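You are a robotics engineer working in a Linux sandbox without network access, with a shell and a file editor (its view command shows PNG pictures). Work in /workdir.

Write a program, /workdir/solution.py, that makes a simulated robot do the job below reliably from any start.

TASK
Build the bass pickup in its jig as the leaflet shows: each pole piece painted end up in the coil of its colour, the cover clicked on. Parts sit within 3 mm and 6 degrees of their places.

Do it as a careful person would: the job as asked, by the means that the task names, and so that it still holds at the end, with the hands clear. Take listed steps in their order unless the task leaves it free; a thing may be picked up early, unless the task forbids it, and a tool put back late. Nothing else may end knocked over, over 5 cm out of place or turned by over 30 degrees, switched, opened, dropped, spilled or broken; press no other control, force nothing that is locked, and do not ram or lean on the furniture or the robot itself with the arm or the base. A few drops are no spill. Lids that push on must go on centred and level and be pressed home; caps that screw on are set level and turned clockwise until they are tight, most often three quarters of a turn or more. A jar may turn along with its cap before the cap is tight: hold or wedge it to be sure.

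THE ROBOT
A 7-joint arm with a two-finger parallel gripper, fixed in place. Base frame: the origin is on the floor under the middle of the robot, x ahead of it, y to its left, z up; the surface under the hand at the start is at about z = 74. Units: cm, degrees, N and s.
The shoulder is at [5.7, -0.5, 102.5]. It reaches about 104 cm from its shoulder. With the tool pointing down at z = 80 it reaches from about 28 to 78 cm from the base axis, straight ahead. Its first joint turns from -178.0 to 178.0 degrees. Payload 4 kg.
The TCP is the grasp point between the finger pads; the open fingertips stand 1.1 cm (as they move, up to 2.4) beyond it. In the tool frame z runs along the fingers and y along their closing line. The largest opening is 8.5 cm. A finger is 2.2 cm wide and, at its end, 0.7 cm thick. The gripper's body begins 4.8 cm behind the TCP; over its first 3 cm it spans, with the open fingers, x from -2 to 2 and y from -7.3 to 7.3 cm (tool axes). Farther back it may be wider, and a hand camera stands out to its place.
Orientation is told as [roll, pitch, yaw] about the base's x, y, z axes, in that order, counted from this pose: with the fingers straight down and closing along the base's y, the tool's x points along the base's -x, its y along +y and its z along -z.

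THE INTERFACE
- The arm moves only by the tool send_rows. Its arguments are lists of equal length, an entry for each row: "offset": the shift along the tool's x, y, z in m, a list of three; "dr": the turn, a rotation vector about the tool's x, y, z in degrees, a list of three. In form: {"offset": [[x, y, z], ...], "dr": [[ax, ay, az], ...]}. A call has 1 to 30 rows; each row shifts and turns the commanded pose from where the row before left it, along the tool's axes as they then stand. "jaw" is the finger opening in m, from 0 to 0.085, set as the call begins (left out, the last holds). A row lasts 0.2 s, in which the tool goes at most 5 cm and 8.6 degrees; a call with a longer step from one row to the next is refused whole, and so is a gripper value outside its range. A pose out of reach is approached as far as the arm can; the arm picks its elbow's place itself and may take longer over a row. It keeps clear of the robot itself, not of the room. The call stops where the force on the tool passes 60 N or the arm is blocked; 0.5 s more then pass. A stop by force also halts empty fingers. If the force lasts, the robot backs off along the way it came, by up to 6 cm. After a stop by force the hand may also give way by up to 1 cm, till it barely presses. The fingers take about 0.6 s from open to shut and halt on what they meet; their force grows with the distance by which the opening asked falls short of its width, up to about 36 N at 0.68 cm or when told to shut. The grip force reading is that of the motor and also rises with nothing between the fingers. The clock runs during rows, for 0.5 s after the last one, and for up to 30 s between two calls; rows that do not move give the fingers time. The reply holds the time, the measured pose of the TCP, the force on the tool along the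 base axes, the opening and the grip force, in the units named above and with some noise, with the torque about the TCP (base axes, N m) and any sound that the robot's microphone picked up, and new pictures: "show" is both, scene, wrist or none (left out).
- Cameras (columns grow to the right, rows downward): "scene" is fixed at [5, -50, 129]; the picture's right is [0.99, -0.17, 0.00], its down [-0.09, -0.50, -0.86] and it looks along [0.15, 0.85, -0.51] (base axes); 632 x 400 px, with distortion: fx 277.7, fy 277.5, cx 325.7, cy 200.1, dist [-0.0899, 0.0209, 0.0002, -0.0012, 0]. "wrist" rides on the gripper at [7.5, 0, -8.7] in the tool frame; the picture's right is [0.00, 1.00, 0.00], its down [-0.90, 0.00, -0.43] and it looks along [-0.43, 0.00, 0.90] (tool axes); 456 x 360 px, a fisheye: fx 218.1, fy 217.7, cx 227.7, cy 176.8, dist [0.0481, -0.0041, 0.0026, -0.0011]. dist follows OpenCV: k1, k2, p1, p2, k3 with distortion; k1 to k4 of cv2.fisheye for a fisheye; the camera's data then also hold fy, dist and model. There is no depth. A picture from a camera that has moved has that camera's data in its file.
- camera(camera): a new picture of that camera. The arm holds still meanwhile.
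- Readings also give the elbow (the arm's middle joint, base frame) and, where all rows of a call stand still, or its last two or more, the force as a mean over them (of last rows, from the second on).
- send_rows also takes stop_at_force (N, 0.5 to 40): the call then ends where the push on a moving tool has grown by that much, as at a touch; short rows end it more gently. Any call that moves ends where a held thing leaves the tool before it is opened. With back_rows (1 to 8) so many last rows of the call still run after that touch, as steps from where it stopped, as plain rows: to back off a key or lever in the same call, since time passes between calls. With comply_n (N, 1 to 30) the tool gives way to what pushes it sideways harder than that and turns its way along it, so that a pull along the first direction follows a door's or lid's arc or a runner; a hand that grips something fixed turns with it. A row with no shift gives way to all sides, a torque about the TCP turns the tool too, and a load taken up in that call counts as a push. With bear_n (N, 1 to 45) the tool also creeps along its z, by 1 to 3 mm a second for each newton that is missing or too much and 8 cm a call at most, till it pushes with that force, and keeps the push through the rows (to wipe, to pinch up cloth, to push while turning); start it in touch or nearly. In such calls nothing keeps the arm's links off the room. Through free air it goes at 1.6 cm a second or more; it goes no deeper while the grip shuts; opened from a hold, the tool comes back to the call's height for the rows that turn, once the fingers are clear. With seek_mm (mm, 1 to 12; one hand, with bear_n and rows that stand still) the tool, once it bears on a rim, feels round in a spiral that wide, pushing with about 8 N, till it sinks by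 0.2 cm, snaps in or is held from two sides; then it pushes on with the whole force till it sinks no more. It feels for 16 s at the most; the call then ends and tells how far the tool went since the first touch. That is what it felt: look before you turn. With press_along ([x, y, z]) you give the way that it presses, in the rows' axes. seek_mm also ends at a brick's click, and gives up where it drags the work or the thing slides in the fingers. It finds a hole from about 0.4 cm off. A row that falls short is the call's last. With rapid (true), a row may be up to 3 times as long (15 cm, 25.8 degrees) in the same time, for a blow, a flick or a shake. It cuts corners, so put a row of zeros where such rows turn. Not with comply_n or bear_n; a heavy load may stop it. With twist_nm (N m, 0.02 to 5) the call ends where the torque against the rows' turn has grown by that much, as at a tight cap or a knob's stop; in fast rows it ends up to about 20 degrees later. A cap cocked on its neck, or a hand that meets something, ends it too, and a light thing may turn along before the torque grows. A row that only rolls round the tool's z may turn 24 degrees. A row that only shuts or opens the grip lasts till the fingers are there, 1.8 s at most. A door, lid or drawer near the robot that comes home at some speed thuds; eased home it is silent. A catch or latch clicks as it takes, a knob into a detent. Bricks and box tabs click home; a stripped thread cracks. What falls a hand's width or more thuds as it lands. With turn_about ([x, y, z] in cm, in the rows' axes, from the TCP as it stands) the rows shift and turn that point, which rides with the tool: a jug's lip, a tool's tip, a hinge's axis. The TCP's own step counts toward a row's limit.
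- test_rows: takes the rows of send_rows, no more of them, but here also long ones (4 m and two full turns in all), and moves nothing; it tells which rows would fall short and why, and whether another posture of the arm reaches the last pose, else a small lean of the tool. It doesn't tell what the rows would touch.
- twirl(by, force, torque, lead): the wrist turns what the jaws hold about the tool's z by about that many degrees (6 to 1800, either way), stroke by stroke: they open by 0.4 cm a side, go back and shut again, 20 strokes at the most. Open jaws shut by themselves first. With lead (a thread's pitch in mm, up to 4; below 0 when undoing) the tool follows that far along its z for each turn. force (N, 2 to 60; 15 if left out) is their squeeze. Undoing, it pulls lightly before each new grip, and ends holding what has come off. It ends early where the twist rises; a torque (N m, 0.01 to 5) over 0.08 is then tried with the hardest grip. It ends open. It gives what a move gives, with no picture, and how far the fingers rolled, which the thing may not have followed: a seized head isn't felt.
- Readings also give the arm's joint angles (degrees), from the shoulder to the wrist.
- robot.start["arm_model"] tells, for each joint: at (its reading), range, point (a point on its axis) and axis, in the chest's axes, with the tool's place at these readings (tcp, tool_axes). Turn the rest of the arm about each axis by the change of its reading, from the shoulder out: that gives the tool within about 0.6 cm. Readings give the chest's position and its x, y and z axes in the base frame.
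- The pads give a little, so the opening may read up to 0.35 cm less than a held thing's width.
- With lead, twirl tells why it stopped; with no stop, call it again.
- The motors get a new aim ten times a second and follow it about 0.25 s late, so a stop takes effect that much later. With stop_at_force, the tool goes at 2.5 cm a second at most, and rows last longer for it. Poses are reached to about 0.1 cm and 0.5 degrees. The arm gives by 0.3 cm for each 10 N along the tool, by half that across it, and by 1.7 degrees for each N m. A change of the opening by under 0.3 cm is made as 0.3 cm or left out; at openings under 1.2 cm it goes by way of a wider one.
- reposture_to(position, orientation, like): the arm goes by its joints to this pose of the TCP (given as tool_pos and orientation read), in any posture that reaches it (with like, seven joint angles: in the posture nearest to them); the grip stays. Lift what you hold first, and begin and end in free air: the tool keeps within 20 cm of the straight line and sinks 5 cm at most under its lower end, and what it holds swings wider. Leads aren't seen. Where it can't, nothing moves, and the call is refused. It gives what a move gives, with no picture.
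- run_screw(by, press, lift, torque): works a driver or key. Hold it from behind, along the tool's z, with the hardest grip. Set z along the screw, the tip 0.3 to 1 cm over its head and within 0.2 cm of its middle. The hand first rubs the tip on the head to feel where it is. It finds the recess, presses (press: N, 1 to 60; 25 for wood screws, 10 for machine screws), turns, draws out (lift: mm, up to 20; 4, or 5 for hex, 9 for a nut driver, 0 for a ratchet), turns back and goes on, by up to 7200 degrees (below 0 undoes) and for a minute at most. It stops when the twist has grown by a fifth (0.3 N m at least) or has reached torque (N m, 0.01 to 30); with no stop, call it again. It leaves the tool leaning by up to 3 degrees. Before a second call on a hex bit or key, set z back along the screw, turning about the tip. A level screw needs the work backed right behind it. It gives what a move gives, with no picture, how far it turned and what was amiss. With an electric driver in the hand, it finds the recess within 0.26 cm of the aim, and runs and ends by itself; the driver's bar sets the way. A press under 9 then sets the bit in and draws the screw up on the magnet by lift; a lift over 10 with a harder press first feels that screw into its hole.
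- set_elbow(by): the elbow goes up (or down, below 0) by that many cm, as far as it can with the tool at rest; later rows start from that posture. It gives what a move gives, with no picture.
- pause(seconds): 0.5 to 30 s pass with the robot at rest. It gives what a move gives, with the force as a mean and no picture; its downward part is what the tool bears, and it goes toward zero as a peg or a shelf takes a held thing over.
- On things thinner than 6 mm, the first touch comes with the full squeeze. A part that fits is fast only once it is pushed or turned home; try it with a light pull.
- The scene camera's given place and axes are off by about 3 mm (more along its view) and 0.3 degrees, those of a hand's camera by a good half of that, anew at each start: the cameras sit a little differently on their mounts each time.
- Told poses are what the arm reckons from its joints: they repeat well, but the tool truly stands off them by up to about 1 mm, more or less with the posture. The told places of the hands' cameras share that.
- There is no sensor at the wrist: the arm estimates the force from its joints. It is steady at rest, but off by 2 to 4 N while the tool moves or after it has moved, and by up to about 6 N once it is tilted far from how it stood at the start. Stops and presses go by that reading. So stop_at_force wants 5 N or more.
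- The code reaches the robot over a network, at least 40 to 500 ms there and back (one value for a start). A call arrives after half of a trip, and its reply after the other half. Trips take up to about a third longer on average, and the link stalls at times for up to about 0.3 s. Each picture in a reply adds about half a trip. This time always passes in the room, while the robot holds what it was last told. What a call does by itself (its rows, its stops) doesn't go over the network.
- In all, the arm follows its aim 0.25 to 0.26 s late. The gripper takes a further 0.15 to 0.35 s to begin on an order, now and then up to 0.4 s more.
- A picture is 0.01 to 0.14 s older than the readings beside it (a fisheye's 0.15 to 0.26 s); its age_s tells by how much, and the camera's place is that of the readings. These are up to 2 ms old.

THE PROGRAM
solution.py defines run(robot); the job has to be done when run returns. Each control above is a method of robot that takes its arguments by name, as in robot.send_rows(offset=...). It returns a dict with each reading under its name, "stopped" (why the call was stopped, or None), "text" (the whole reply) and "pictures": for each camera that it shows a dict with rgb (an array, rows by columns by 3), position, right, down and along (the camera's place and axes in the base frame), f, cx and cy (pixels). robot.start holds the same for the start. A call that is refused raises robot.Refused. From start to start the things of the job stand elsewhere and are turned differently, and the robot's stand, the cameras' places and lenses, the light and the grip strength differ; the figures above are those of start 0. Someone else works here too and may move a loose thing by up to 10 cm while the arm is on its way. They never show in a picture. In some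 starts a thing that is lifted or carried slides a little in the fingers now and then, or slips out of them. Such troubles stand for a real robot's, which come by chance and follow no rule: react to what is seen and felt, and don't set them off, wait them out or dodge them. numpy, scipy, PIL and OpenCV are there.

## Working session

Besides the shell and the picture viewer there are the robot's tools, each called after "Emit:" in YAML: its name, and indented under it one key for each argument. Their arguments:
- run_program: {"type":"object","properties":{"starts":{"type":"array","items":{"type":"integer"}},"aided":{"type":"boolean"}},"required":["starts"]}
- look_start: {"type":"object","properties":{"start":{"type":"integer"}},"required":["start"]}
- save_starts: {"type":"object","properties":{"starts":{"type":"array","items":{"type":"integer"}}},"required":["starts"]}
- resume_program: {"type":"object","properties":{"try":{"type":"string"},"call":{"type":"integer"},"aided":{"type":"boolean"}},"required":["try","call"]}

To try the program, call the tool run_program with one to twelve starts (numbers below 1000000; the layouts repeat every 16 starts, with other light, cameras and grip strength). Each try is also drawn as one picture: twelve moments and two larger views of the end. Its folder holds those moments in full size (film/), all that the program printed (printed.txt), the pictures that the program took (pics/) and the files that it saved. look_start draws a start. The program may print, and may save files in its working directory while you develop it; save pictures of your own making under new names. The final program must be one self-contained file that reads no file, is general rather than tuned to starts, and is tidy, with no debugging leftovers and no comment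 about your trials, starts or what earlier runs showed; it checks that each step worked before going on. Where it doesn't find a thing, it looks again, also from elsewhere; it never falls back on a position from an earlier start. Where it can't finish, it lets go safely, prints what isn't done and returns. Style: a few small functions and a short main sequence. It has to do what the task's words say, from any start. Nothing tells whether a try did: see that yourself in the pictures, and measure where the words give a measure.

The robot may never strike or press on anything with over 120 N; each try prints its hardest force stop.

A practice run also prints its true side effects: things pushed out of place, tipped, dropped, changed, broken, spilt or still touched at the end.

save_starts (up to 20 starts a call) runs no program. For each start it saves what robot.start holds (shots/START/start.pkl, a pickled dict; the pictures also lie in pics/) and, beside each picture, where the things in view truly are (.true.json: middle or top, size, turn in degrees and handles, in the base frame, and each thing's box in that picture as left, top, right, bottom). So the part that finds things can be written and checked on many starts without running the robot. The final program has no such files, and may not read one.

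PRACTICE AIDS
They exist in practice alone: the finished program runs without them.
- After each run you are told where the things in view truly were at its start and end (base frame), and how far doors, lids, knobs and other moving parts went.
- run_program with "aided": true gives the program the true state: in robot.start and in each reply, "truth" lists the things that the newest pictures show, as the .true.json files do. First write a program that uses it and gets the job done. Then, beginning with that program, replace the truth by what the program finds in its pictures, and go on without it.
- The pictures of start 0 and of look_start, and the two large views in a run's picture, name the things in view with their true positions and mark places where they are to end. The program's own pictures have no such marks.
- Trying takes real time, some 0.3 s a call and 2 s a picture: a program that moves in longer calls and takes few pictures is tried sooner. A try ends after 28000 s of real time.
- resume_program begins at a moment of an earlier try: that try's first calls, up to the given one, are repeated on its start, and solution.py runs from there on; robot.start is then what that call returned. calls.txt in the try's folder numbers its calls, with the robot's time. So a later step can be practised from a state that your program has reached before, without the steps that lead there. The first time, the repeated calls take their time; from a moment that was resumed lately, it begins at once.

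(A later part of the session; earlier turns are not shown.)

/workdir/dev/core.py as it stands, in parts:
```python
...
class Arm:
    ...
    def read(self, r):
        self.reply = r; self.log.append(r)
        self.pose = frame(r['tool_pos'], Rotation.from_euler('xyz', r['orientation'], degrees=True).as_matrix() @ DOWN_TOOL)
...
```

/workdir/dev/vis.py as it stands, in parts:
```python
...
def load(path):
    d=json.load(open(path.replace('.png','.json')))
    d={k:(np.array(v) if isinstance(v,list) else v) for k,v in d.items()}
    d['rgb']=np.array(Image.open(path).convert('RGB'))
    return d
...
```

View /workdir/runs/040_start208/film.png

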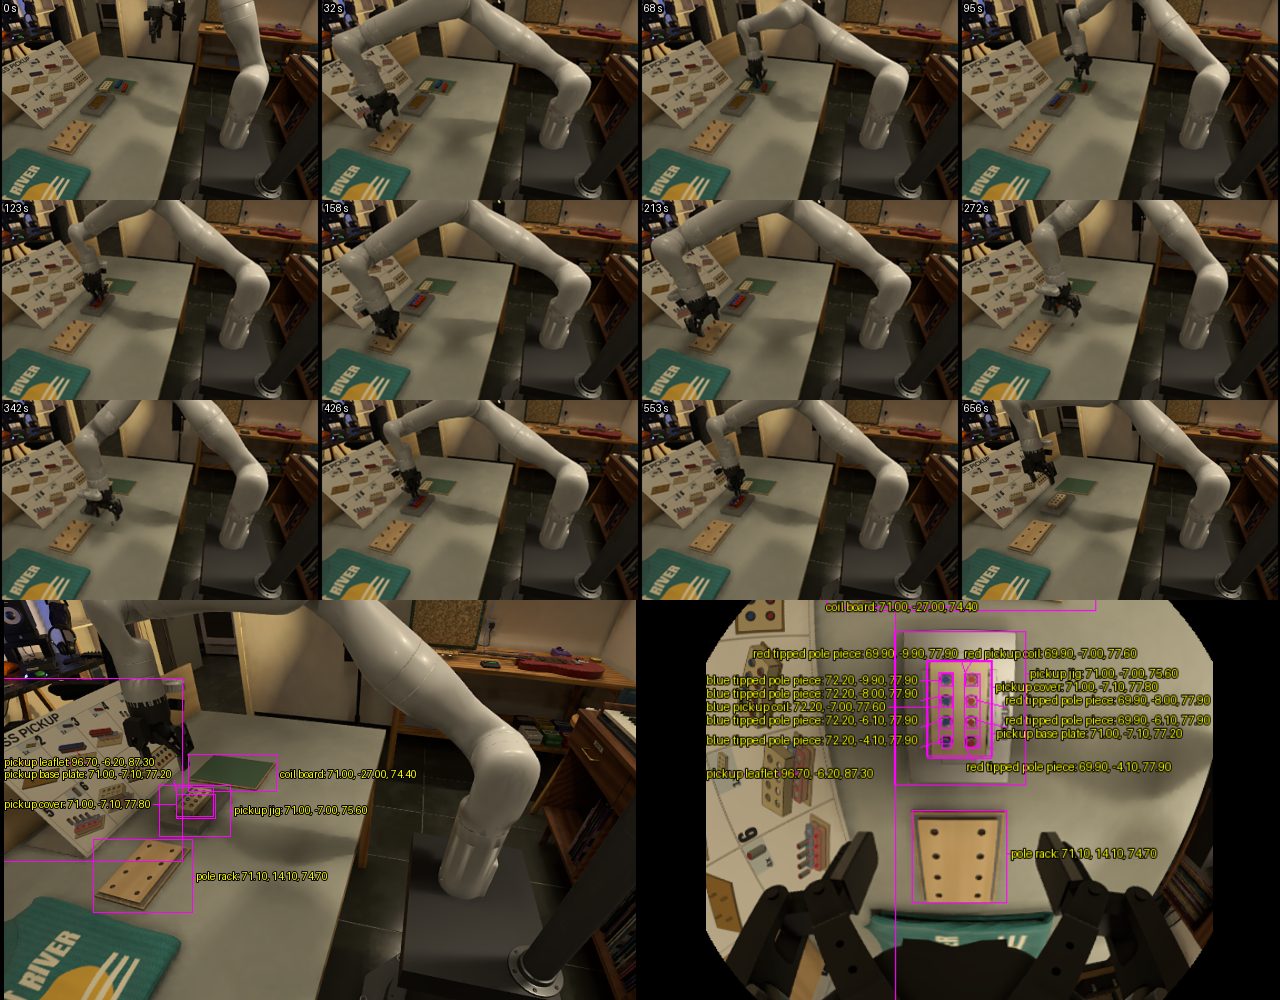

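Emit:
run_program:
  starts: [216,217,218,219,220,221,222,223]
  aided: false

```text
start 216: the program ran to its end; ended at 466 s after 224 calls; force stops 0; side effects: none; picture: runs/041_start216/film.png
truly, at the start (base frame, cm): red pickup coil middle [58.5, -16.5, 75.5], turned -94.0 degrees; red tipped pole piece middle [63.0, 30.0, 75.8], turned -90.0 degrees; red tipped pole piece middle [63.0, 18.0, 75.8], turned -90.0 degrees; red tipped pole piece middle [69.0, 26.0, 75.8], turned -90.0 degrees; red tipped pole piece middle [69.0, 22.0, 75.8], turned -90.0 degrees; blue pickup coil middle [64.5, -17.5, 75.5], turned -86.0 degrees; blue tipped pole piece middle [63.0, 26.0, 75.8], turned -90.0 degrees; blue tipped pole piece middle [63.0, 22.0, 75.8], turned -90.0 degrees; blue tipped pole piece middle [69.0, 30.0, 75.8], turned -90.0 degrees; blue tipped pole piece middle [69.0, 18.0, 75.8], turned -90.0 degrees; pickup cover middle [73.8, -15.3, 75.6], turned -83.0 degrees; coil board middle [66.0, -17.0, 74.4], turned -90.0 degrees; pickup base plate middle [66.0, 3.0, 77.2], turned -90.0 degrees
truly, at the end (base frame, cm): red pickup coil middle [64.9, 3.0, 77.6], turned -90.0 degrees; red tipped pole piece middle [64.9, 3.9, 77.9], turned -78.0 degrees; red tipped pole piece middle [64.9, 5.9, 77.9], turned -89.0 degrees; red tipped pole piece middle [64.9, 0.1, 77.9], turned -89.0 degrees; red tipped pole piece middle [64.9, 2.0, 77.9], turned -84.0 degrees; blue tipped pole piece middle [67.2, 4.0, 77.9], turned -76.0 degrees; blue tipped pole piece middle [67.2, 5.9, 77.9], turned -84.0 degrees; blue tipped pole piece middle [67.1, 0.1, 77.9], turned -88.0 degrees; blue tipped pole piece middle [67.2, 2.0, 77.9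], turned -90.0 degrees; pickup cover middle [66.0, 3.0, 77.8], turned -90.0 degrees; pickup base plate middle [66.0, 3.0, 77.2], turned -90.0 degrees; pickup jig middle [66.0, 3.0, 75.6], turned -90.0 degrees; pole rack middle [66.0, 24.0, 74.7], turned -90.0 degrees; pickup leaflet middle [91.2, 1.1, 87.3], turned -89.0 degrees; coil board middle [66.0, -17.0, 74.4], turned -90.0 degrees

start 217: the program ran to its end; ended at 411 s after 224 calls; force stops 0; side effects: none; picture: runs/041_start217/film.png
truly, at the start (base frame, cm): red pickup coil middle [54.2, -22.8, 75.5], turned 26.0 degrees; red tipped pole piece middle [58.0, 25.0, 75.8], turned -90.0 degrees; red tipped pole piece middle [58.0, 13.0, 75.8], turned -90.0 degrees; red tipped pole piece middle [64.0, 21.0, 75.8], turned -90.0 degrees; red tipped pole piece middle [64.0, 17.0, 75.8], turned -90.0 degrees; blue pickup coil middle [60.9, -13.7, 75.2], turned -10.0 degrees; blue tipped pole piece middle [58.0, 21.0, 75.8], turned -90.0 degrees; blue tipped pole piece middle [58.0, 17.0, 75.8], turned -90.0 degrees; blue tipped pole piece middle [64.0, 25.0, 75.8], turned -90.0 degrees; blue tipped pole piece middle [64.0, 13.0, 75.8], turned -90.0 degrees; pickup cover middle [67.1, -24.9, 75.6], turned -49.0 degrees; coil board middle [61.0, -22.0, 74.4], turned -90.0 degrees; pickup base plate middle [61.0, -2.0, 77.2], turned -90.0 degrees; pickup jig middle [61.0, -2.0, 75.6], turned -90.0 degrees; pickup leaflet middle [85.3, -7.9, 87.3], turned -84.0 degrees
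truly, at the end (base frame, cm): red pickup coil middle [59.9, -2.0, 77.6], turned -89.0 degrees; red tipped pole piece middle [59.9, -1.0, 77.9], turned -90.0 degrees; red tipped pole piece middle [59.9, 0.9, 77.9], turned -89.0 degrees; red tipped pole piece middle [60.0, -4.9, 77.9], turned -90.0 degrees; red tipped pole piece middle [59.9, -3.0, 77.9], turned -90.0 degrees; blue pickup coil middle [62.2, -2.0, 77.6], turned -89.0 degrees; blue tipped pole piece middle [62.2, -1.0, 77.9], turned -106.0 degrees; blue tipped pole piece middle [62.2, 0.9, 77.9], turned -90.0 degrees; blue tipped pole piece middle [62.2, -4.9, 77.9], turned -91.0 degrees; blue tipped pole piece middle [62.2, -3.0, 77.9], turned -89.0 degrees; pickup cover middle [61.0, -2.0, 77.8], turned -90.0 degrees; pickup base plate middle [61.0, -2.0, 77.2], turned -90.0 degrees; pickup jig middle [61.0, -2.0, 75.6], turned -90.0 degrees; pole rack middle [61.0, 19.0, 74.7], turned -90.0 degrees; pickup leaflet middle [85.3, -7.9, 87.3], turned -84.0 degrees; coil board middle [61.0, -22.0, 74.4], turned -90.0 degrees

start 218: the program ran to its end; ended at 400 s after 217 calls; force stops 0; side effects: none; picture: runs/041_start218/film.png
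truly, at the start (base frame, cm): red pickup coil middle [54.7, -15.0, 75.4], turned -161.0 degrees; red tipped pole piece middle [63.0, 25.0, 75.8], turned -90.0 degrees; blue pickup coil middle [66.4, -13.6, 75.2], turned 160.0 degrees; blue tipped pole piece middle [63.0, 21.0, 75.8], turned -90.0 degrees; blue tipped pole piece middle [69.0, 25.0, 75.8], turned -90.0 degrees; pickup cover middle [73.7, -25.1, 75.6], turned -87.0 degrees; pickup base plate middle [66.0, -2.0, 77.2], turned -90.0 degrees; pickup jig middle [66.0, -2.0, 75.6], turned -90.0 degrees; coil board middle [66.0, -22.0, 74.4], turned -90.0 degrees
truly, at the end (base frame, cm): red pickup coil middle [64.9, -2.1, 77.6], turned 90.0 degrees; red tipped pole piece middle [64.9, 0.9, 77.9], turned -89.0 degrees; red tipped pole piece middle [64.9, -1.1, 77.9], turned -90.0 degrees; red tipped pole piece middle [64.9, -3.0, 77.9], turned -90.0 degrees; red tipped pole piece middle [64.9, -5.0, 77.9], turned -89.0 degrees; blue pickup coil middle [67.2, -2.1, 77.6], turned 90.0 degrees; blue tipped pole piece middle [67.2, -1.1, 77.9], turned -90.0 degrees; blue tipped pole piece middle [67.2, 0.8, 77.9], turned -90.0 degrees; blue tipped pole piece middle [67.2, -3.1, 77.9], turned -90.0 degrees; blue tipped pole piece middle [67.2, -5.0, 77.9], turned -90.0 degrees; pickup cover middle [66.0, -2.1, 77.8], turned -89.0 degrees; pickup base plate middle [66.0, -2.1, 77.2], turned -90.0 degrees; pickup jig middle [66.0, -2.0, 75.6], turned -90.0 degrees; pole rack middle [66.0, 19.0, 74.7], turned -90.0 degrees; pickup leaflet middle [90.7, -4.0, 87.3], turned -85.0 degrees; coil board middle [66.0, -22.0, 74.4], turned -90.0 degrees

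start 219: the program ran to its end; ended at 411 s after 204 calls; force stops 0; side effects: none; picture: runs/041_start219/film.png
truly, at the start (base frame, cm): red pickup coil middle [53.5, -26.5, 75.5], turned -94.0 degrees; blue pickup coil middle [58.3, -20.5, 75.5], turned -101.0 degrees; pickup cover middle [66.6, -22.4, 75.6], turned -123.0 degrees; pole rack middle [60.8, 14.5, 74.7], turned -93.0 degrees; t-shirt middle [59.8, 40.5, 75.1], its own corners (two of the hem, then the upper outer ends) [[75.5, 45.0, 74.9], [75.5, 35.8, 75.0], [65.3, 30.5, 75.0], [65.3, 50.6, 75.0]], the middle of its top edge [78.1, 40.5, 74.2], 29% lying open
truly, at the end (base frame, cm): red pickup coil middle [59.9, -6.9, 77.6], turned -89.0 degrees; red tipped pole piece middle [59.9, -6.0, 77.9], turned -102.0 degrees; red tipped pole piece middle [59.9, -4.1, 77.9], turned -103.0 degrees; red tipped pole piece middle [59.9, -9.9, 77.9], turned -104.0 degrees; red tipped pole piece middle [60.0, -7.9, 77.9], turned -103.0 degrees; blue pickup coil middle [62.2, -6.9, 77.6], turned -90.0 degrees; blue tipped pole piece middle [62.2, -6.0, 77.9], turned -101.0 degrees; blue tipped pole piece middle [62.2, -4.1, 77.9], turned -102.0 degrees; blue tipped pole piece middle [62.2, -9.8, 77.9], turned -105.0 degrees; blue tipped pole piece middle [62.2, -7.9, 77.9], turned -104.0 degrees; pickup cover middle [61.0, -7.0, 77.8], turned 90.0 degrees; pickup base plate middle [61.0, -7.0, 77.2], turned -90.0 degrees; pickup jig middle [61.0, -7.0, 75.6], turned -90.0 degrees; pole rack middle [60.8, 14.4, 74.7], turned -93.0 degrees; pickup leaflet middle [84.4, -15.0, 87.3], turned -89.0 degrees; coil board middle [61.0, -27.0, 74.4], turned -90.0 degrees

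start 220: the program ran to its end; ended at 493 s after 250 calls; force stops 0; side effects: none; picture: runs/041_start220/film.png
truly, at the start (base frame, cm): red pickup coil middle [63.5, -26.5, 75.5], turned -94.0 degrees; red tipped pole piece middle [68.0, 20.0, 75.8], turned -90.0 degrees; red tipped pole piece middle [68.0, 8.0, 75.8], turned -90.0 degrees; red tipped pole piece middle [74.0, 16.0, 75.8], turned -90.0 degrees; blue pickup coil middle [69.5, -27.5, 75.5], turned -86.0 degrees; blue tipped pole piece middle [68.0, 16.0, 75.8], turned -90.0 degrees; blue tipped pole piece middle [68.0, 12.0, 75.8], turned -90.0 degrees; blue tipped pole piece middle [74.0, 20.0, 75.8], turned -90.0 degrees; pickup cover middle [79.8, -25.2, 75.6], turned 95.0 degrees; pickup base plate middle [71.0, -7.0, 77.2], turned -90.0 degrees; pickup jig middle [71.0, -7.0, 75.6], turned -90.0 degrees; pole rack middle [71.0, 14.0, 74.7], turned -90.0 degrees
truly, at the end (base frame, cm): red pickup coil middle [69.9, -7.0, 77.6], turned -90.0 degrees; red tipped pole piece middle [70.0, -6.1, 77.9], turned -90.0 degrees; red tipped pole piece middle [69.9, -4.1, 77.9], turned -90.0 degrees; red tipped pole piece middle [70.0, -9.9, 77.9], turned -90.0 degrees; red tipped pole piece middle [69.9, -8.0, 77.9], turned -90.0 degrees; blue pickup coil middle [72.2, -7.0, 77.6], turned -90.0 degrees; blue tipped pole piece middle [72.2, -4.2, 77.9], turned -90.0 degrees; blue tipped pole piece middle [72.2, -6.1, 77.9], turned -90.0 degrees; blue tipped pole piece middle [72.3, -10.0, 77.9], turned -90.0 degrees; blue tipped pole piece middle [72.2, -8.0, 77.9], turned -90.0 degrees; pickup cover middle [71.1, -7.0, 77.8], turned 90.0 degrees; pickup base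 plate middle [71.1, -7.0, 77.2], turned -90.0 degrees; pickup jig middle [71.0, -7.0, 75.6], turned -90.0 degrees; pole rack middle [71.0, 14.0, 74.7], turned -90.0 degrees; pickup leaflet middle [96.1, -9.5, 87.3], turned -90.0 degrees; coil board middle [71.0, -27.0, 74.4], turned -90.0 degrees

start 221: the program ran to its end; ended at 427 s after 205 calls; force stops 0; side effects: none; picture: runs/041_start221/film.png
truly, at the start (base frame, cm): red pickup coil middle [54.9, -10.4, 75.4], turned -158.0 degrees; blue pickup coil middle [64.5, -17.5, 75.5], turned -86.0 degrees; pickup cover middle [73.9, -14.8, 75.6], turned -124.0 degrees; pole rack middle [66.0, 24.6, 74.7], turned -92.0 degrees; pickup base plate middle [66.0, 3.0, 77.2], turned -90.0 degrees; pickup jig middle [66.0, 3.0, 75.6], turned -90.0 degrees; t-shirt middle [64.8, 50.5, 75.1], its own corners (two of the hem, then the upper outer ends) [[80.5, 55.0, 74.9], [80.5, 45.8, 75.0], [70.3, 40.5, 75.0], [70.3, 60.6, 75.0]], the middle of its top edge [83.1, 50.5, 74.2], 29% lying open
truly, at the end (base frame, cm): red pickup coil middle [64.9, 2.9, 77.6], turned 90.0 degrees; red tipped pole piece middle [65.0, 3.9, 77.9], turned -94.0 degrees; red tipped pole piece middle [64.9, 5.8, 77.9], turned -95.0 degrees; red tipped pole piece middle [65.0, 0.0, 77.9], turned -95.0 degrees; red tipped pole piece middle [65.0, 1.9, 77.9], turned -95.0 degrees; blue pickup coil middle [67.2, 3.0, 77.6], turned -91.0 degrees; blue tipped pole piece middle [67.2, 4.0, 77.9], turned -94.0 degrees; blue tipped pole piece middle [67.2, 5.9, 77.9], turned -96.0 degrees; blue tipped pole piece middle [67.2, 0.1, 77.9], turned -95.0 degrees; blue tipped pole piece middle [67.2, 2.0, 77.9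], turned -95.0 degrees; pickup cover middle [66.1, 2.9, 77.8], turned 90.0 degrees; pickup base plate middle [66.1, 2.9, 77.2], turned -90.0 degrees; pickup jig middle [66.0, 3.0, 75.6], turned -90.0 degrees; pole rack middle [66.0, 24.6, 74.7], turned -92.0 degrees; pickup leaflet middle [90.3, 8.8, 87.3], turned -91.0 degrees; coil board middle [66.0, -17.0, 74.4], turned -90.0 degrees

start 222: the program ran to its end; ended at 408 s after 209 calls; force stops 0; side effects: none; picture: runs/041_start222/film.png
truly, at the start (base frame, cm): red pickup coil middle [52.9, -26.8, 75.5], turned -91.0 degrees; blue pickup coil middle [59.2, -21.2, 75.5], turned 98.0 degrees; pickup cover middle [66.8, -29.0, 75.6], turned 1.0 degrees; pole rack middle [61.0, 14.0, 74.7], turned -90.0 degrees; pickup base plate middle [61.0, -7.0, 77.2], turned -90.0 degrees; pickup jig middle [61.0, -7.0, 75.6], turned -90.0 degrees; t-shirt middle [59.8, 40.5, 75.1], its own corners (two of the hem, then the upper outer ends) [[75.5, 45.0, 74.9], [75.5, 35.8, 75.0], [65.3, 30.5, 75.0], [65.3, 50.6, 75.0]], the middle of its top edge [78.1, 40.5, 74.2], 29% lying open
truly, at the end (base frame, cm): red pickup coil middle [59.9, -6.9, 77.6], turned -89.0 degrees; red tipped pole piece middle [59.8, -4.1, 77.9], turned -90.0 degrees; red tipped pole piece middle [59.8, -6.0, 77.9], turned -72.0 degrees; red tipped pole piece middle [59.9, -7.9, 77.9], turned -91.0 degrees; red tipped pole piece middle [59.9, -9.9, 77.9], turned -90.0 degrees; blue pickup coil middle [62.2, -6.9, 77.6], turned 90.0 degrees; blue tipped pole piece middle [62.1, -4.1, 77.9], turned -90.0 degrees; blue tipped pole piece middle [62.1, -6.0, 77.9], turned -90.0 degrees; blue tipped pole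 piece middle [62.2, -7.9, 77.9], turned -92.0 degrees; blue tipped pole piece middle [62.2, -9.9, 77.9], turned -90.0 degrees; pickup cover middle [61.0, -7.0, 77.8], turned -90.0 degrees; pickup base plate middle [61.0, -7.0, 77.2], turned -90.0 degrees; pickup jig middle [61.0, -7.0, 75.6], turned -90.0 degrees; pole rack middle [61.0, 14.1, 74.7], turned -90.0 degrees; pickup leaflet middle [84.8, -16.8, 87.3], turned -87.0 degrees; coil board middle [60.4, -26.9, 74.4], turned -87.0 degrees

start 223: the program ran to its end; ended at 421 s after 207 calls; force stops 0; side effects: none; picture: runs/041_start223/film.png
truly, at the start (base frame, cm): red pickup coil middle [52.2, -15.6, 75.5], turned 82.0 degrees; blue pickup coil middle [59.5, -12.5, 75.5], turned -86.0 degrees; pickup cover middle [69.6, -12.9, 75.6], turned 98.0 degrees; pole rack middle [61.0, 29.0, 74.7], turned -90.0 degrees; pickup base plate middle [61.0, 8.0, 77.2], turned -90.0 degrees; pickup jig middle [61.0, 8.0, 75.6], turned -90.0 degrees; t-shirt middle [59.8, 55.5, 75.1], its own corners (two of the hem, then the upper outer ends) [[75.5, 60.1, 74.9], [75.5, 50.9, 75.0], [65.3, 45.5, 75.0], [65.3, 65.6, 75.0]], the middle of its top edge [78.1, 55.5, 74.2], 29% lying open; pickup leaflet middle [85.5, 5.1, 87.3], turned -93.0 degrees
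truly, at the end (base frame, cm): red pickup coil middle [59.9, 8.0, 77.6], turned 91.0 degrees; red tipped pole piece middle [59.9, 10.9, 77.9], turned -89.0 degrees; red tipped pole piece middle [59.9, 8.9, 77.9], turned -89.0 degrees; red tipped pole piece middle [60.0, 7.0, 77.9], turned -89.0 degrees; red tipped pole piece middle [60.0, 5.1, 77.9], turned -89.0 degrees; blue pickup coil middle [62.2, 8.0, 77.6], turned -90.0 degrees; blue tipped pole piece middle [62.2, 11.0, 77.9], turned -90.0 degrees; blue tipped pole piece middle [62.2, 9.0, 77.9], turned -90.0 degrees; blue tipped pole piece middle [62.1, 7.1, 77.9], turned -90.0 degrees; blue tipped pole piece middle [62.2, 5.1, 77.9], turned -89.0 degrees; pickup cover middle [61.1, 8.0, 77.8], turned 90.0 degrees; pickup base plate middle [61.1, 8.0, 77.2], turned -90.0 degrees; pickup jig middle [61.0, 8.0, 75.6], turned -90.0 degrees; pole rack middle [61.0, 29.0, 74.7], turned -90.0 degrees; pickup leaflet middle [85.5, 5.1, 87.3], turned -93.0 degrees; coil board middle [61.0, -12.0, 74.4], turned -90.0 degrees
```

```bash
cd /workdir && ls runs/040_start208/pics | tail -6; ls runs/040_start208/pics | wc -l; ls runs/040_start208/film; cat runs/040_start208/pics/$(ls runs/040_start208/pics | grep json | tail -1) | head -c 900; echo; cat runs/040_start208/calls.txt | awk '{$1="";$2="";$3="";print}' | sort | uniq -c
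```

```text
319_wrist.json
319_wrist.png
325_wrist.json
325_wrist.png
336_wrist.json
336_wrist.png
210
00_0s.png
01_32s.png
02_68s.png
03_95s.png
04_123s.png
05_158s.png
06_213s.png
07_272s.png
08_342s.png
09_426s.png
10_553s.png
11_656s.png
{"position": [70.92, -8.98, 92.95], "right": [-1.0, -0.0042, -0.0026], "down": [-0.0049, 0.9016, 0.4326], "along": [0.0006, 0.4326, -0.9016], "f": 218.1, "cx": 227.7, "cy": 176.8, "fy": 217.7, "dist": [0.0481, -0.0041, 0.0026, -0.0011], "model": "fisheye", "age_s": 0.176}
      1    reposture_to
    290    send_rows
```

```bash
cd /workdir && cat > dev/endview.py <<'E'
import sys, glob, json, cv2, numpy as np
from collections import Counter
tiles=[]; pre=[]
def proj(j,p):
    R=np.array([j['right'],j['down'],j['along']]); s=R@(np.array(p)-j['position'])
    r=np.hypot(*s[:2])+1e-9; a=np.arctan2(r,s[2]); k=a*np.polyval([*j['dist'][3::-1],1],a*a)/r
    return s[0]*k*j['f']+j['cx'], s[1]*k*j['fy']+j['cy']
for d in sorted(sum((glob.glob(f'runs/{r}_start*') for r in sys.argv[1:]),[])):
    ps=sorted(glob.glob(d+'/pics/*_wrist.png'))
    js=[json.load(open(p[:-3]+'json')) for p in ps]
    im=cv2.imread(ps[-1]); j=js[-1]
    c=np.array(j['position']); centre=(c[0],c[1]+2,78.6)
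    u,v=map(int,proj(j,centre))
    t=cv2.resize(im[max(v-85,0):max(v-85,0)+170,u-60:u+60],(240,340),interpolation=cv2.INTER_CUBIC)
    cv2.putText(t,d[-3:],(4,18),0,.6,(0,255,255),2); tiles.append(t)
    # count of watch rounds: pictures from the last watch spot
    z=[round(j['position'][2],0) for j in js]
    key=Counter((round(j['position'][0]),round(j['position'][1]),round(j['position'][2])) for j in js if abs(j['along'][2])>.98 and j['position'][2]<99.5)
    print(d,len(ps),'printed:',repr(open(d+'/printed.txt').read()[:80]),'watch',key.most_common(2))
while len(tiles)%8: tiles.append(tiles[0]*0)
cv2.imwrite('/tmp/ends.png',np.vstack([np.hstack(tiles[i:i+8]) for i in range(0,len(tiles),8)]))
E
python dev/endview.py 040 041
```

```text
runs/040_start208 104 printed: '' watch [((74, -7, 99), 4), ((74, 4, 99), 4)]
runs/040_start209 71 printed: '' watch [((69, -2, 99), 1), ((69, 9, 99), 1)]
runs/040_start210 74 printed: '' watch [((69, 3, 99), 1), ((69, 14, 99), 1)]
runs/040_start211 71 printed: '' watch [((69, 8, 99), 1), ((69, 19, 99), 1)]
runs/040_start212 72 printed: '' watch [((69, -7, 99), 1), ((69, 4, 99), 1)]
runs/040_start213 71 printed: '' watch [((74, 3, 99), 1), ((74, 14, 99), 1)]
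runs/040_start214 74 printed: '' watch [((74, -12, 99), 1), ((74, -1, 99), 1)]
runs/040_start215 72 printed: '' watch [((64, -12, 99), 1), ((64, -1, 99), 1)]
runs/041_start216 71 printed: '' watch [((69, 3, 99), 1), ((69, 14, 99), 1)]
runs/041_start217 79 printed: '' watch [((64, -2, 99), 1), ((64, 9, 99), 1)]
runs/041_start218 71 printed: '' watch [((69, -2, 99), 1), ((69, 9, 99), 1)]
runs/041_start219 71 printed: '' watch [((64, -7, 99), 1), ((64, 4, 99), 1)]
runs/041_start220 84 printed: '' watch [((74, -7, 99), 1), ((74, 4, 99), 1)]
runs/041_start221 71 printed: '' watch [((69, 3, 99), 1), ((69, 14, 99), 1)]
runs/041_start222 71 printed: '' watch [((64, -7, 99), 1), ((64, 4, 99), 1)]
runs/041_start223 71 printed: '' watch [((64, 8, 99), 1), ((64, 19, 99), 1)]
```

View /tmp/ends.png

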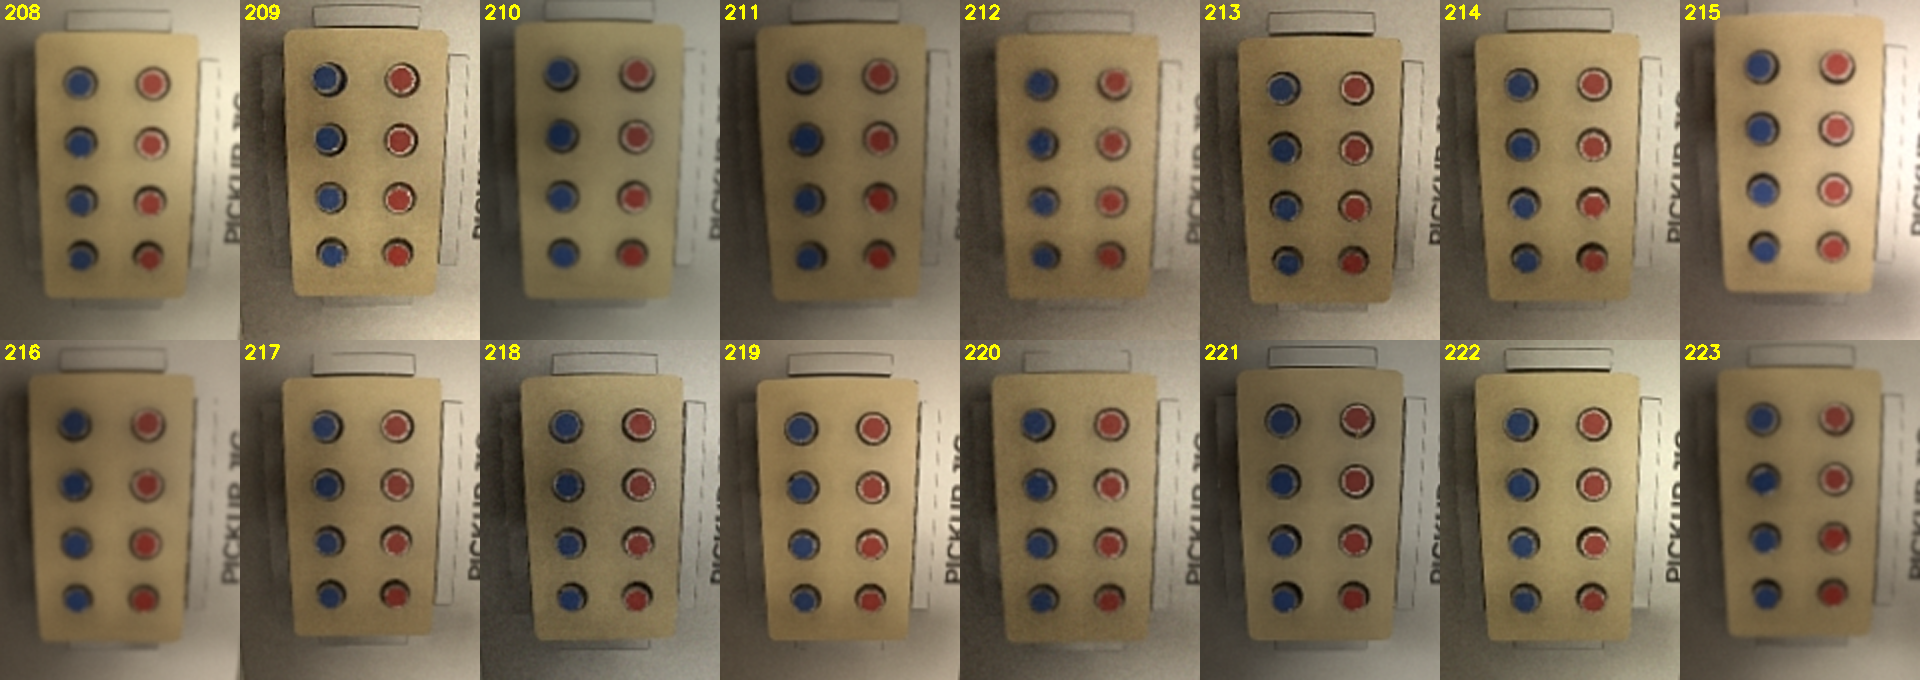

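```bash
cd /workdir && cat > dev/seq.py <<'E'
import sys, glob, json, cv2, numpy as np
d=glob.glob(f'runs/*_start{sys.argv[1]}')[-1]
a,b=int(sys.argv[2]),int(sys.argv[3]); out=sys.argv[4]
ps=sorted(glob.glob(d+'/pics/*_wrist.png'))[a:b]
tiles=[]
for i,p in enumerate(ps):
    j=json.load(open(p[:-3]+'json'))
    t=cv2.resize(cv2.imread(p)[:300,48:408],(240,200),interpolation=cv2.INTER_AREA)
    cv2.putText(t,f"{a+i} "+' '.join(f'{x:.0f}' for x in j['position']),(3,14),0,.45,(0,255,255),1); tiles.append(t)
while len(tiles)%7: tiles.append(tiles[0]*0)
cv2.imwrite(out,np.vstack([np.hstack(tiles[i:i+7]) for i in range(0,len(tiles),7)]))
E
python - <<'E'
import glob,json
for k in (208,209,210,212,214,215,217,220,216,218):
    d=glob.glob(f'/workdir/runs/04*_start{k}')[-1]
    ps=sorted(glob.glob(d+'/pics/*_wrist.json'))
    js=[json.load(open(p)) for p in ps]
    w=[i for i,j in enumerate(js) if abs(j['along'][2])>.98 and 98<j['position'][2]<99.5]
    print(k,len(js),'before the poles:',w[0],' from there:',len(js)-w[0], w)
E
python dev/seq.py 220 9 37 /tmp/a.png; python dev/seq.py 217 9 30 /tmp/b.png
```

```text
208 104 before the poles: 22  from there: 82 [22, 23, 24, 25, 26, 27, 34, 35, 36, 37, 38, 39, 44, 45, 46, 47, 48, 49, 54, 55, 56, 57, 58, 59]
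209 71 before the poles: 22  from there: 49 [22, 23, 24, 25, 26, 27]
210 74 before the poles: 22  from there: 52 [22, 23, 24, 25, 26, 27]
212 72 before the poles: 22  from there: 50 [22, 23, 24, 25, 26, 27]
214 74 before the poles: 22  from there: 52 [22, 23, 24, 25, 26, 27]
215 72 before the poles: 22  from there: 50 [22, 23, 24, 25, 26, 27]
217 79 before the poles: 30  from there: 49 [30, 31, 32, 33, 34, 35]
220 84 before the poles: 32  from there: 52 [32, 33, 34, 35, 36, 37]
216 71 before the poles: 22  from there: 49 [22, 23, 24, 25, 26, 27]
218 71 before the poles: 22  from there: 49 [22, 23, 24, 25, 26, 27]
```

View /tmp/a.png

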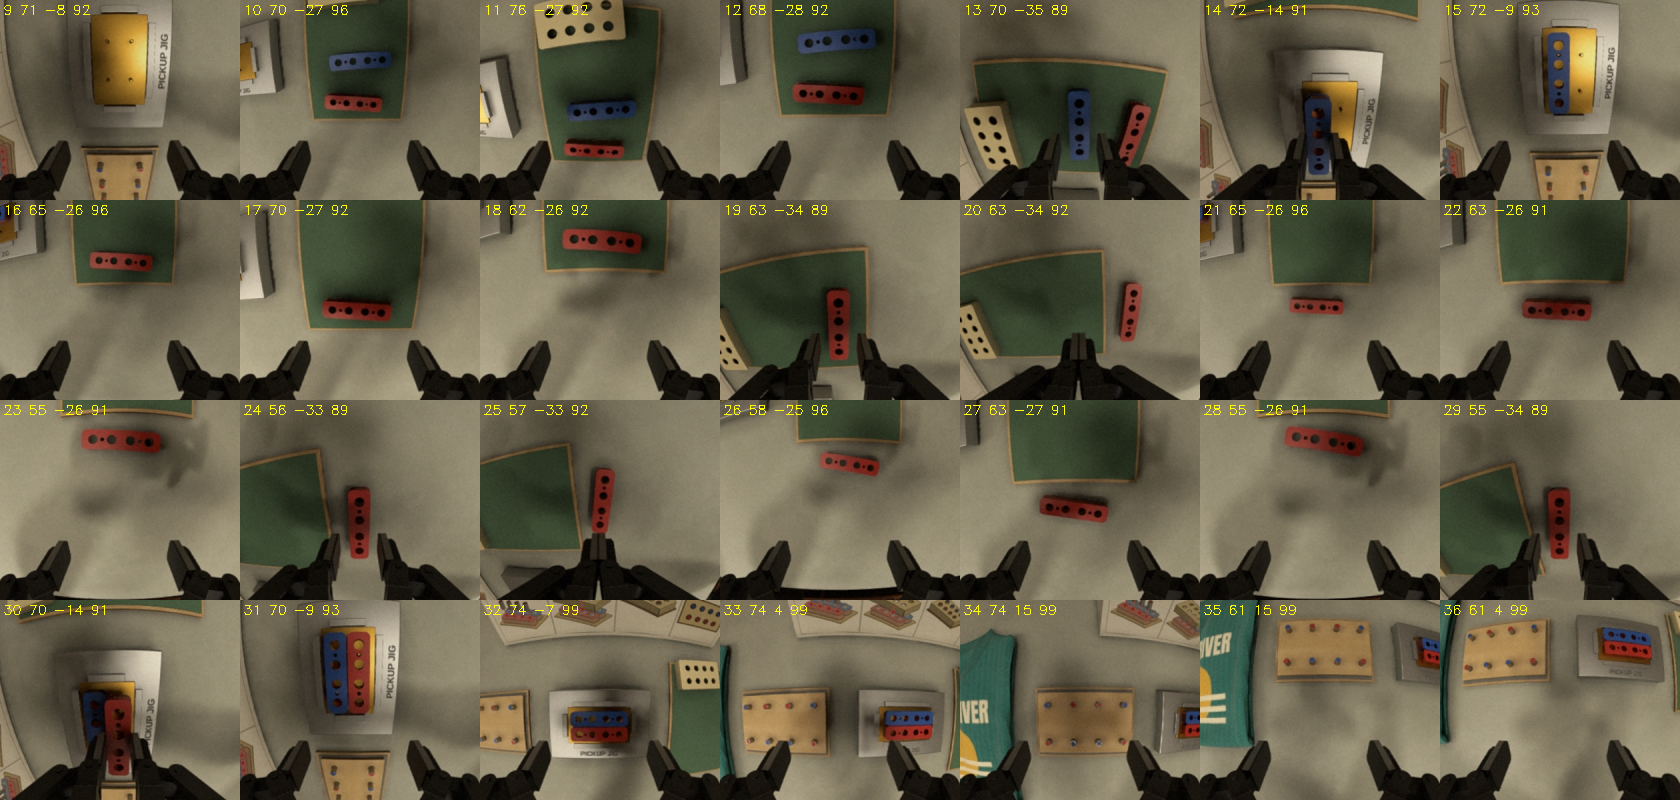

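View /tmp/b.png

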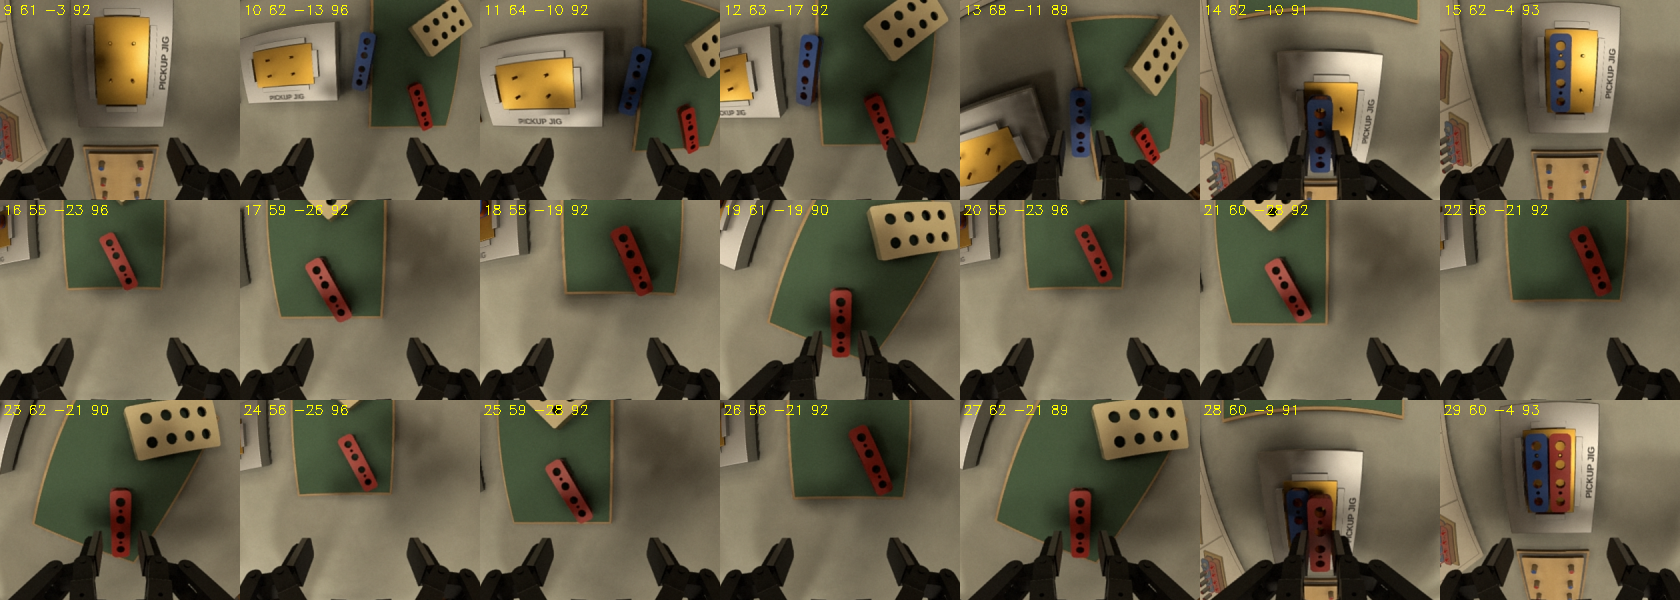

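```bash
cd /workdir && cat mk | head -40; ./mk "" && wc -l solution.py; cat dev/nat.py; cat dev/brief.py
```

```text
#!/bin/bash
cd /workdir; (cat dev/sol.py dev/trace.py; echo "_INJECT = dict($1); _CAP = dict(${2:-pole=4, coil=3, cover=2})") > solution.py; python3 -m py_compile solution.py; rm -rf __pycache__
1054 solution.py
import pickle,glob,sys,numpy as np,re
for d in sorted(glob.glob('/workdir/runs/'+sys.argv[1]+'_start*')):
    try: L=pickle.load(open(d+'/log.pkl','rb'))
    except: continue
    for i,r in enumerate(L):
        if r.get('stopped') and 'left the tool' in r['stopped'] and not r['tag'].startswith(('press','jaws')):
            print(d.split('/')[-1],i,r['tag'][:28],r['stopped'][11:17],'w',L[i-1]['width'],'from',L[i-1]['tool_pos'],'at',r['tool_pos'])
import sys,pickle,glob,numpy as np
run=glob.glob('/workdir/runs/*'+sys.argv[1])[-1] if '_' in sys.argv[1] else sorted(glob.glob('/workdir/runs/*_start'+sys.argv[1]))[-1]
L=pickle.load(open(run+'/log.pkl','rb')); a,b=(int(sys.argv[2]),int(sys.argv[3])) if len(sys.argv)>3 else (0,9999)
notes={}; k=0
for l in open(run+'/trace.txt'):
    if l[0].isdigit(): k=int(l.split()[0])
    else: notes.setdefault(k,[]).append(l.strip())
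prev=[]; pend={}
for i,r in enumerate(L[:b+1]):
    for t in r.get('truth',[]):
        if any(w in t['name'] for w in ('p coil','cover','pole p','base plate')):
            n=(t['name'].replace('pickup ','').replace(' tipped pole piece','P'),np.array(t['centre']),t['yaw'],t['tilt'])
            if not any(n[0]==p[0] and np.linalg.norm(n[1]-p[1])<.25 and abs(n[3]-p[3])<6 for p in prev[-40:]):
                prev.append(n); pend[n[0]]=n
    ns=[n for n in notes.get(i,[]) if n.split()[0] not in ('fit','search','fit_pole','carry_in') or '-v' in sys.argv]
    if (ns or r.get('stopped') or r.get('heard') or r.get('tag','').startswith('jaws<let_go')) :
        if i>=a: print(i,r.get('tag','')[:24],*r.get('tool_pos',()),'w',r.get('width'),str(r['stopped'] or '').replace('stopped in ','')[:30],r.get('heard',''),'|',' ; '.join(ns),*[f'[{n[0]} {n[1].tolist()} {n[2]:.0f} t{n[3]}]' for n in pend.values()])
        pend={}
```

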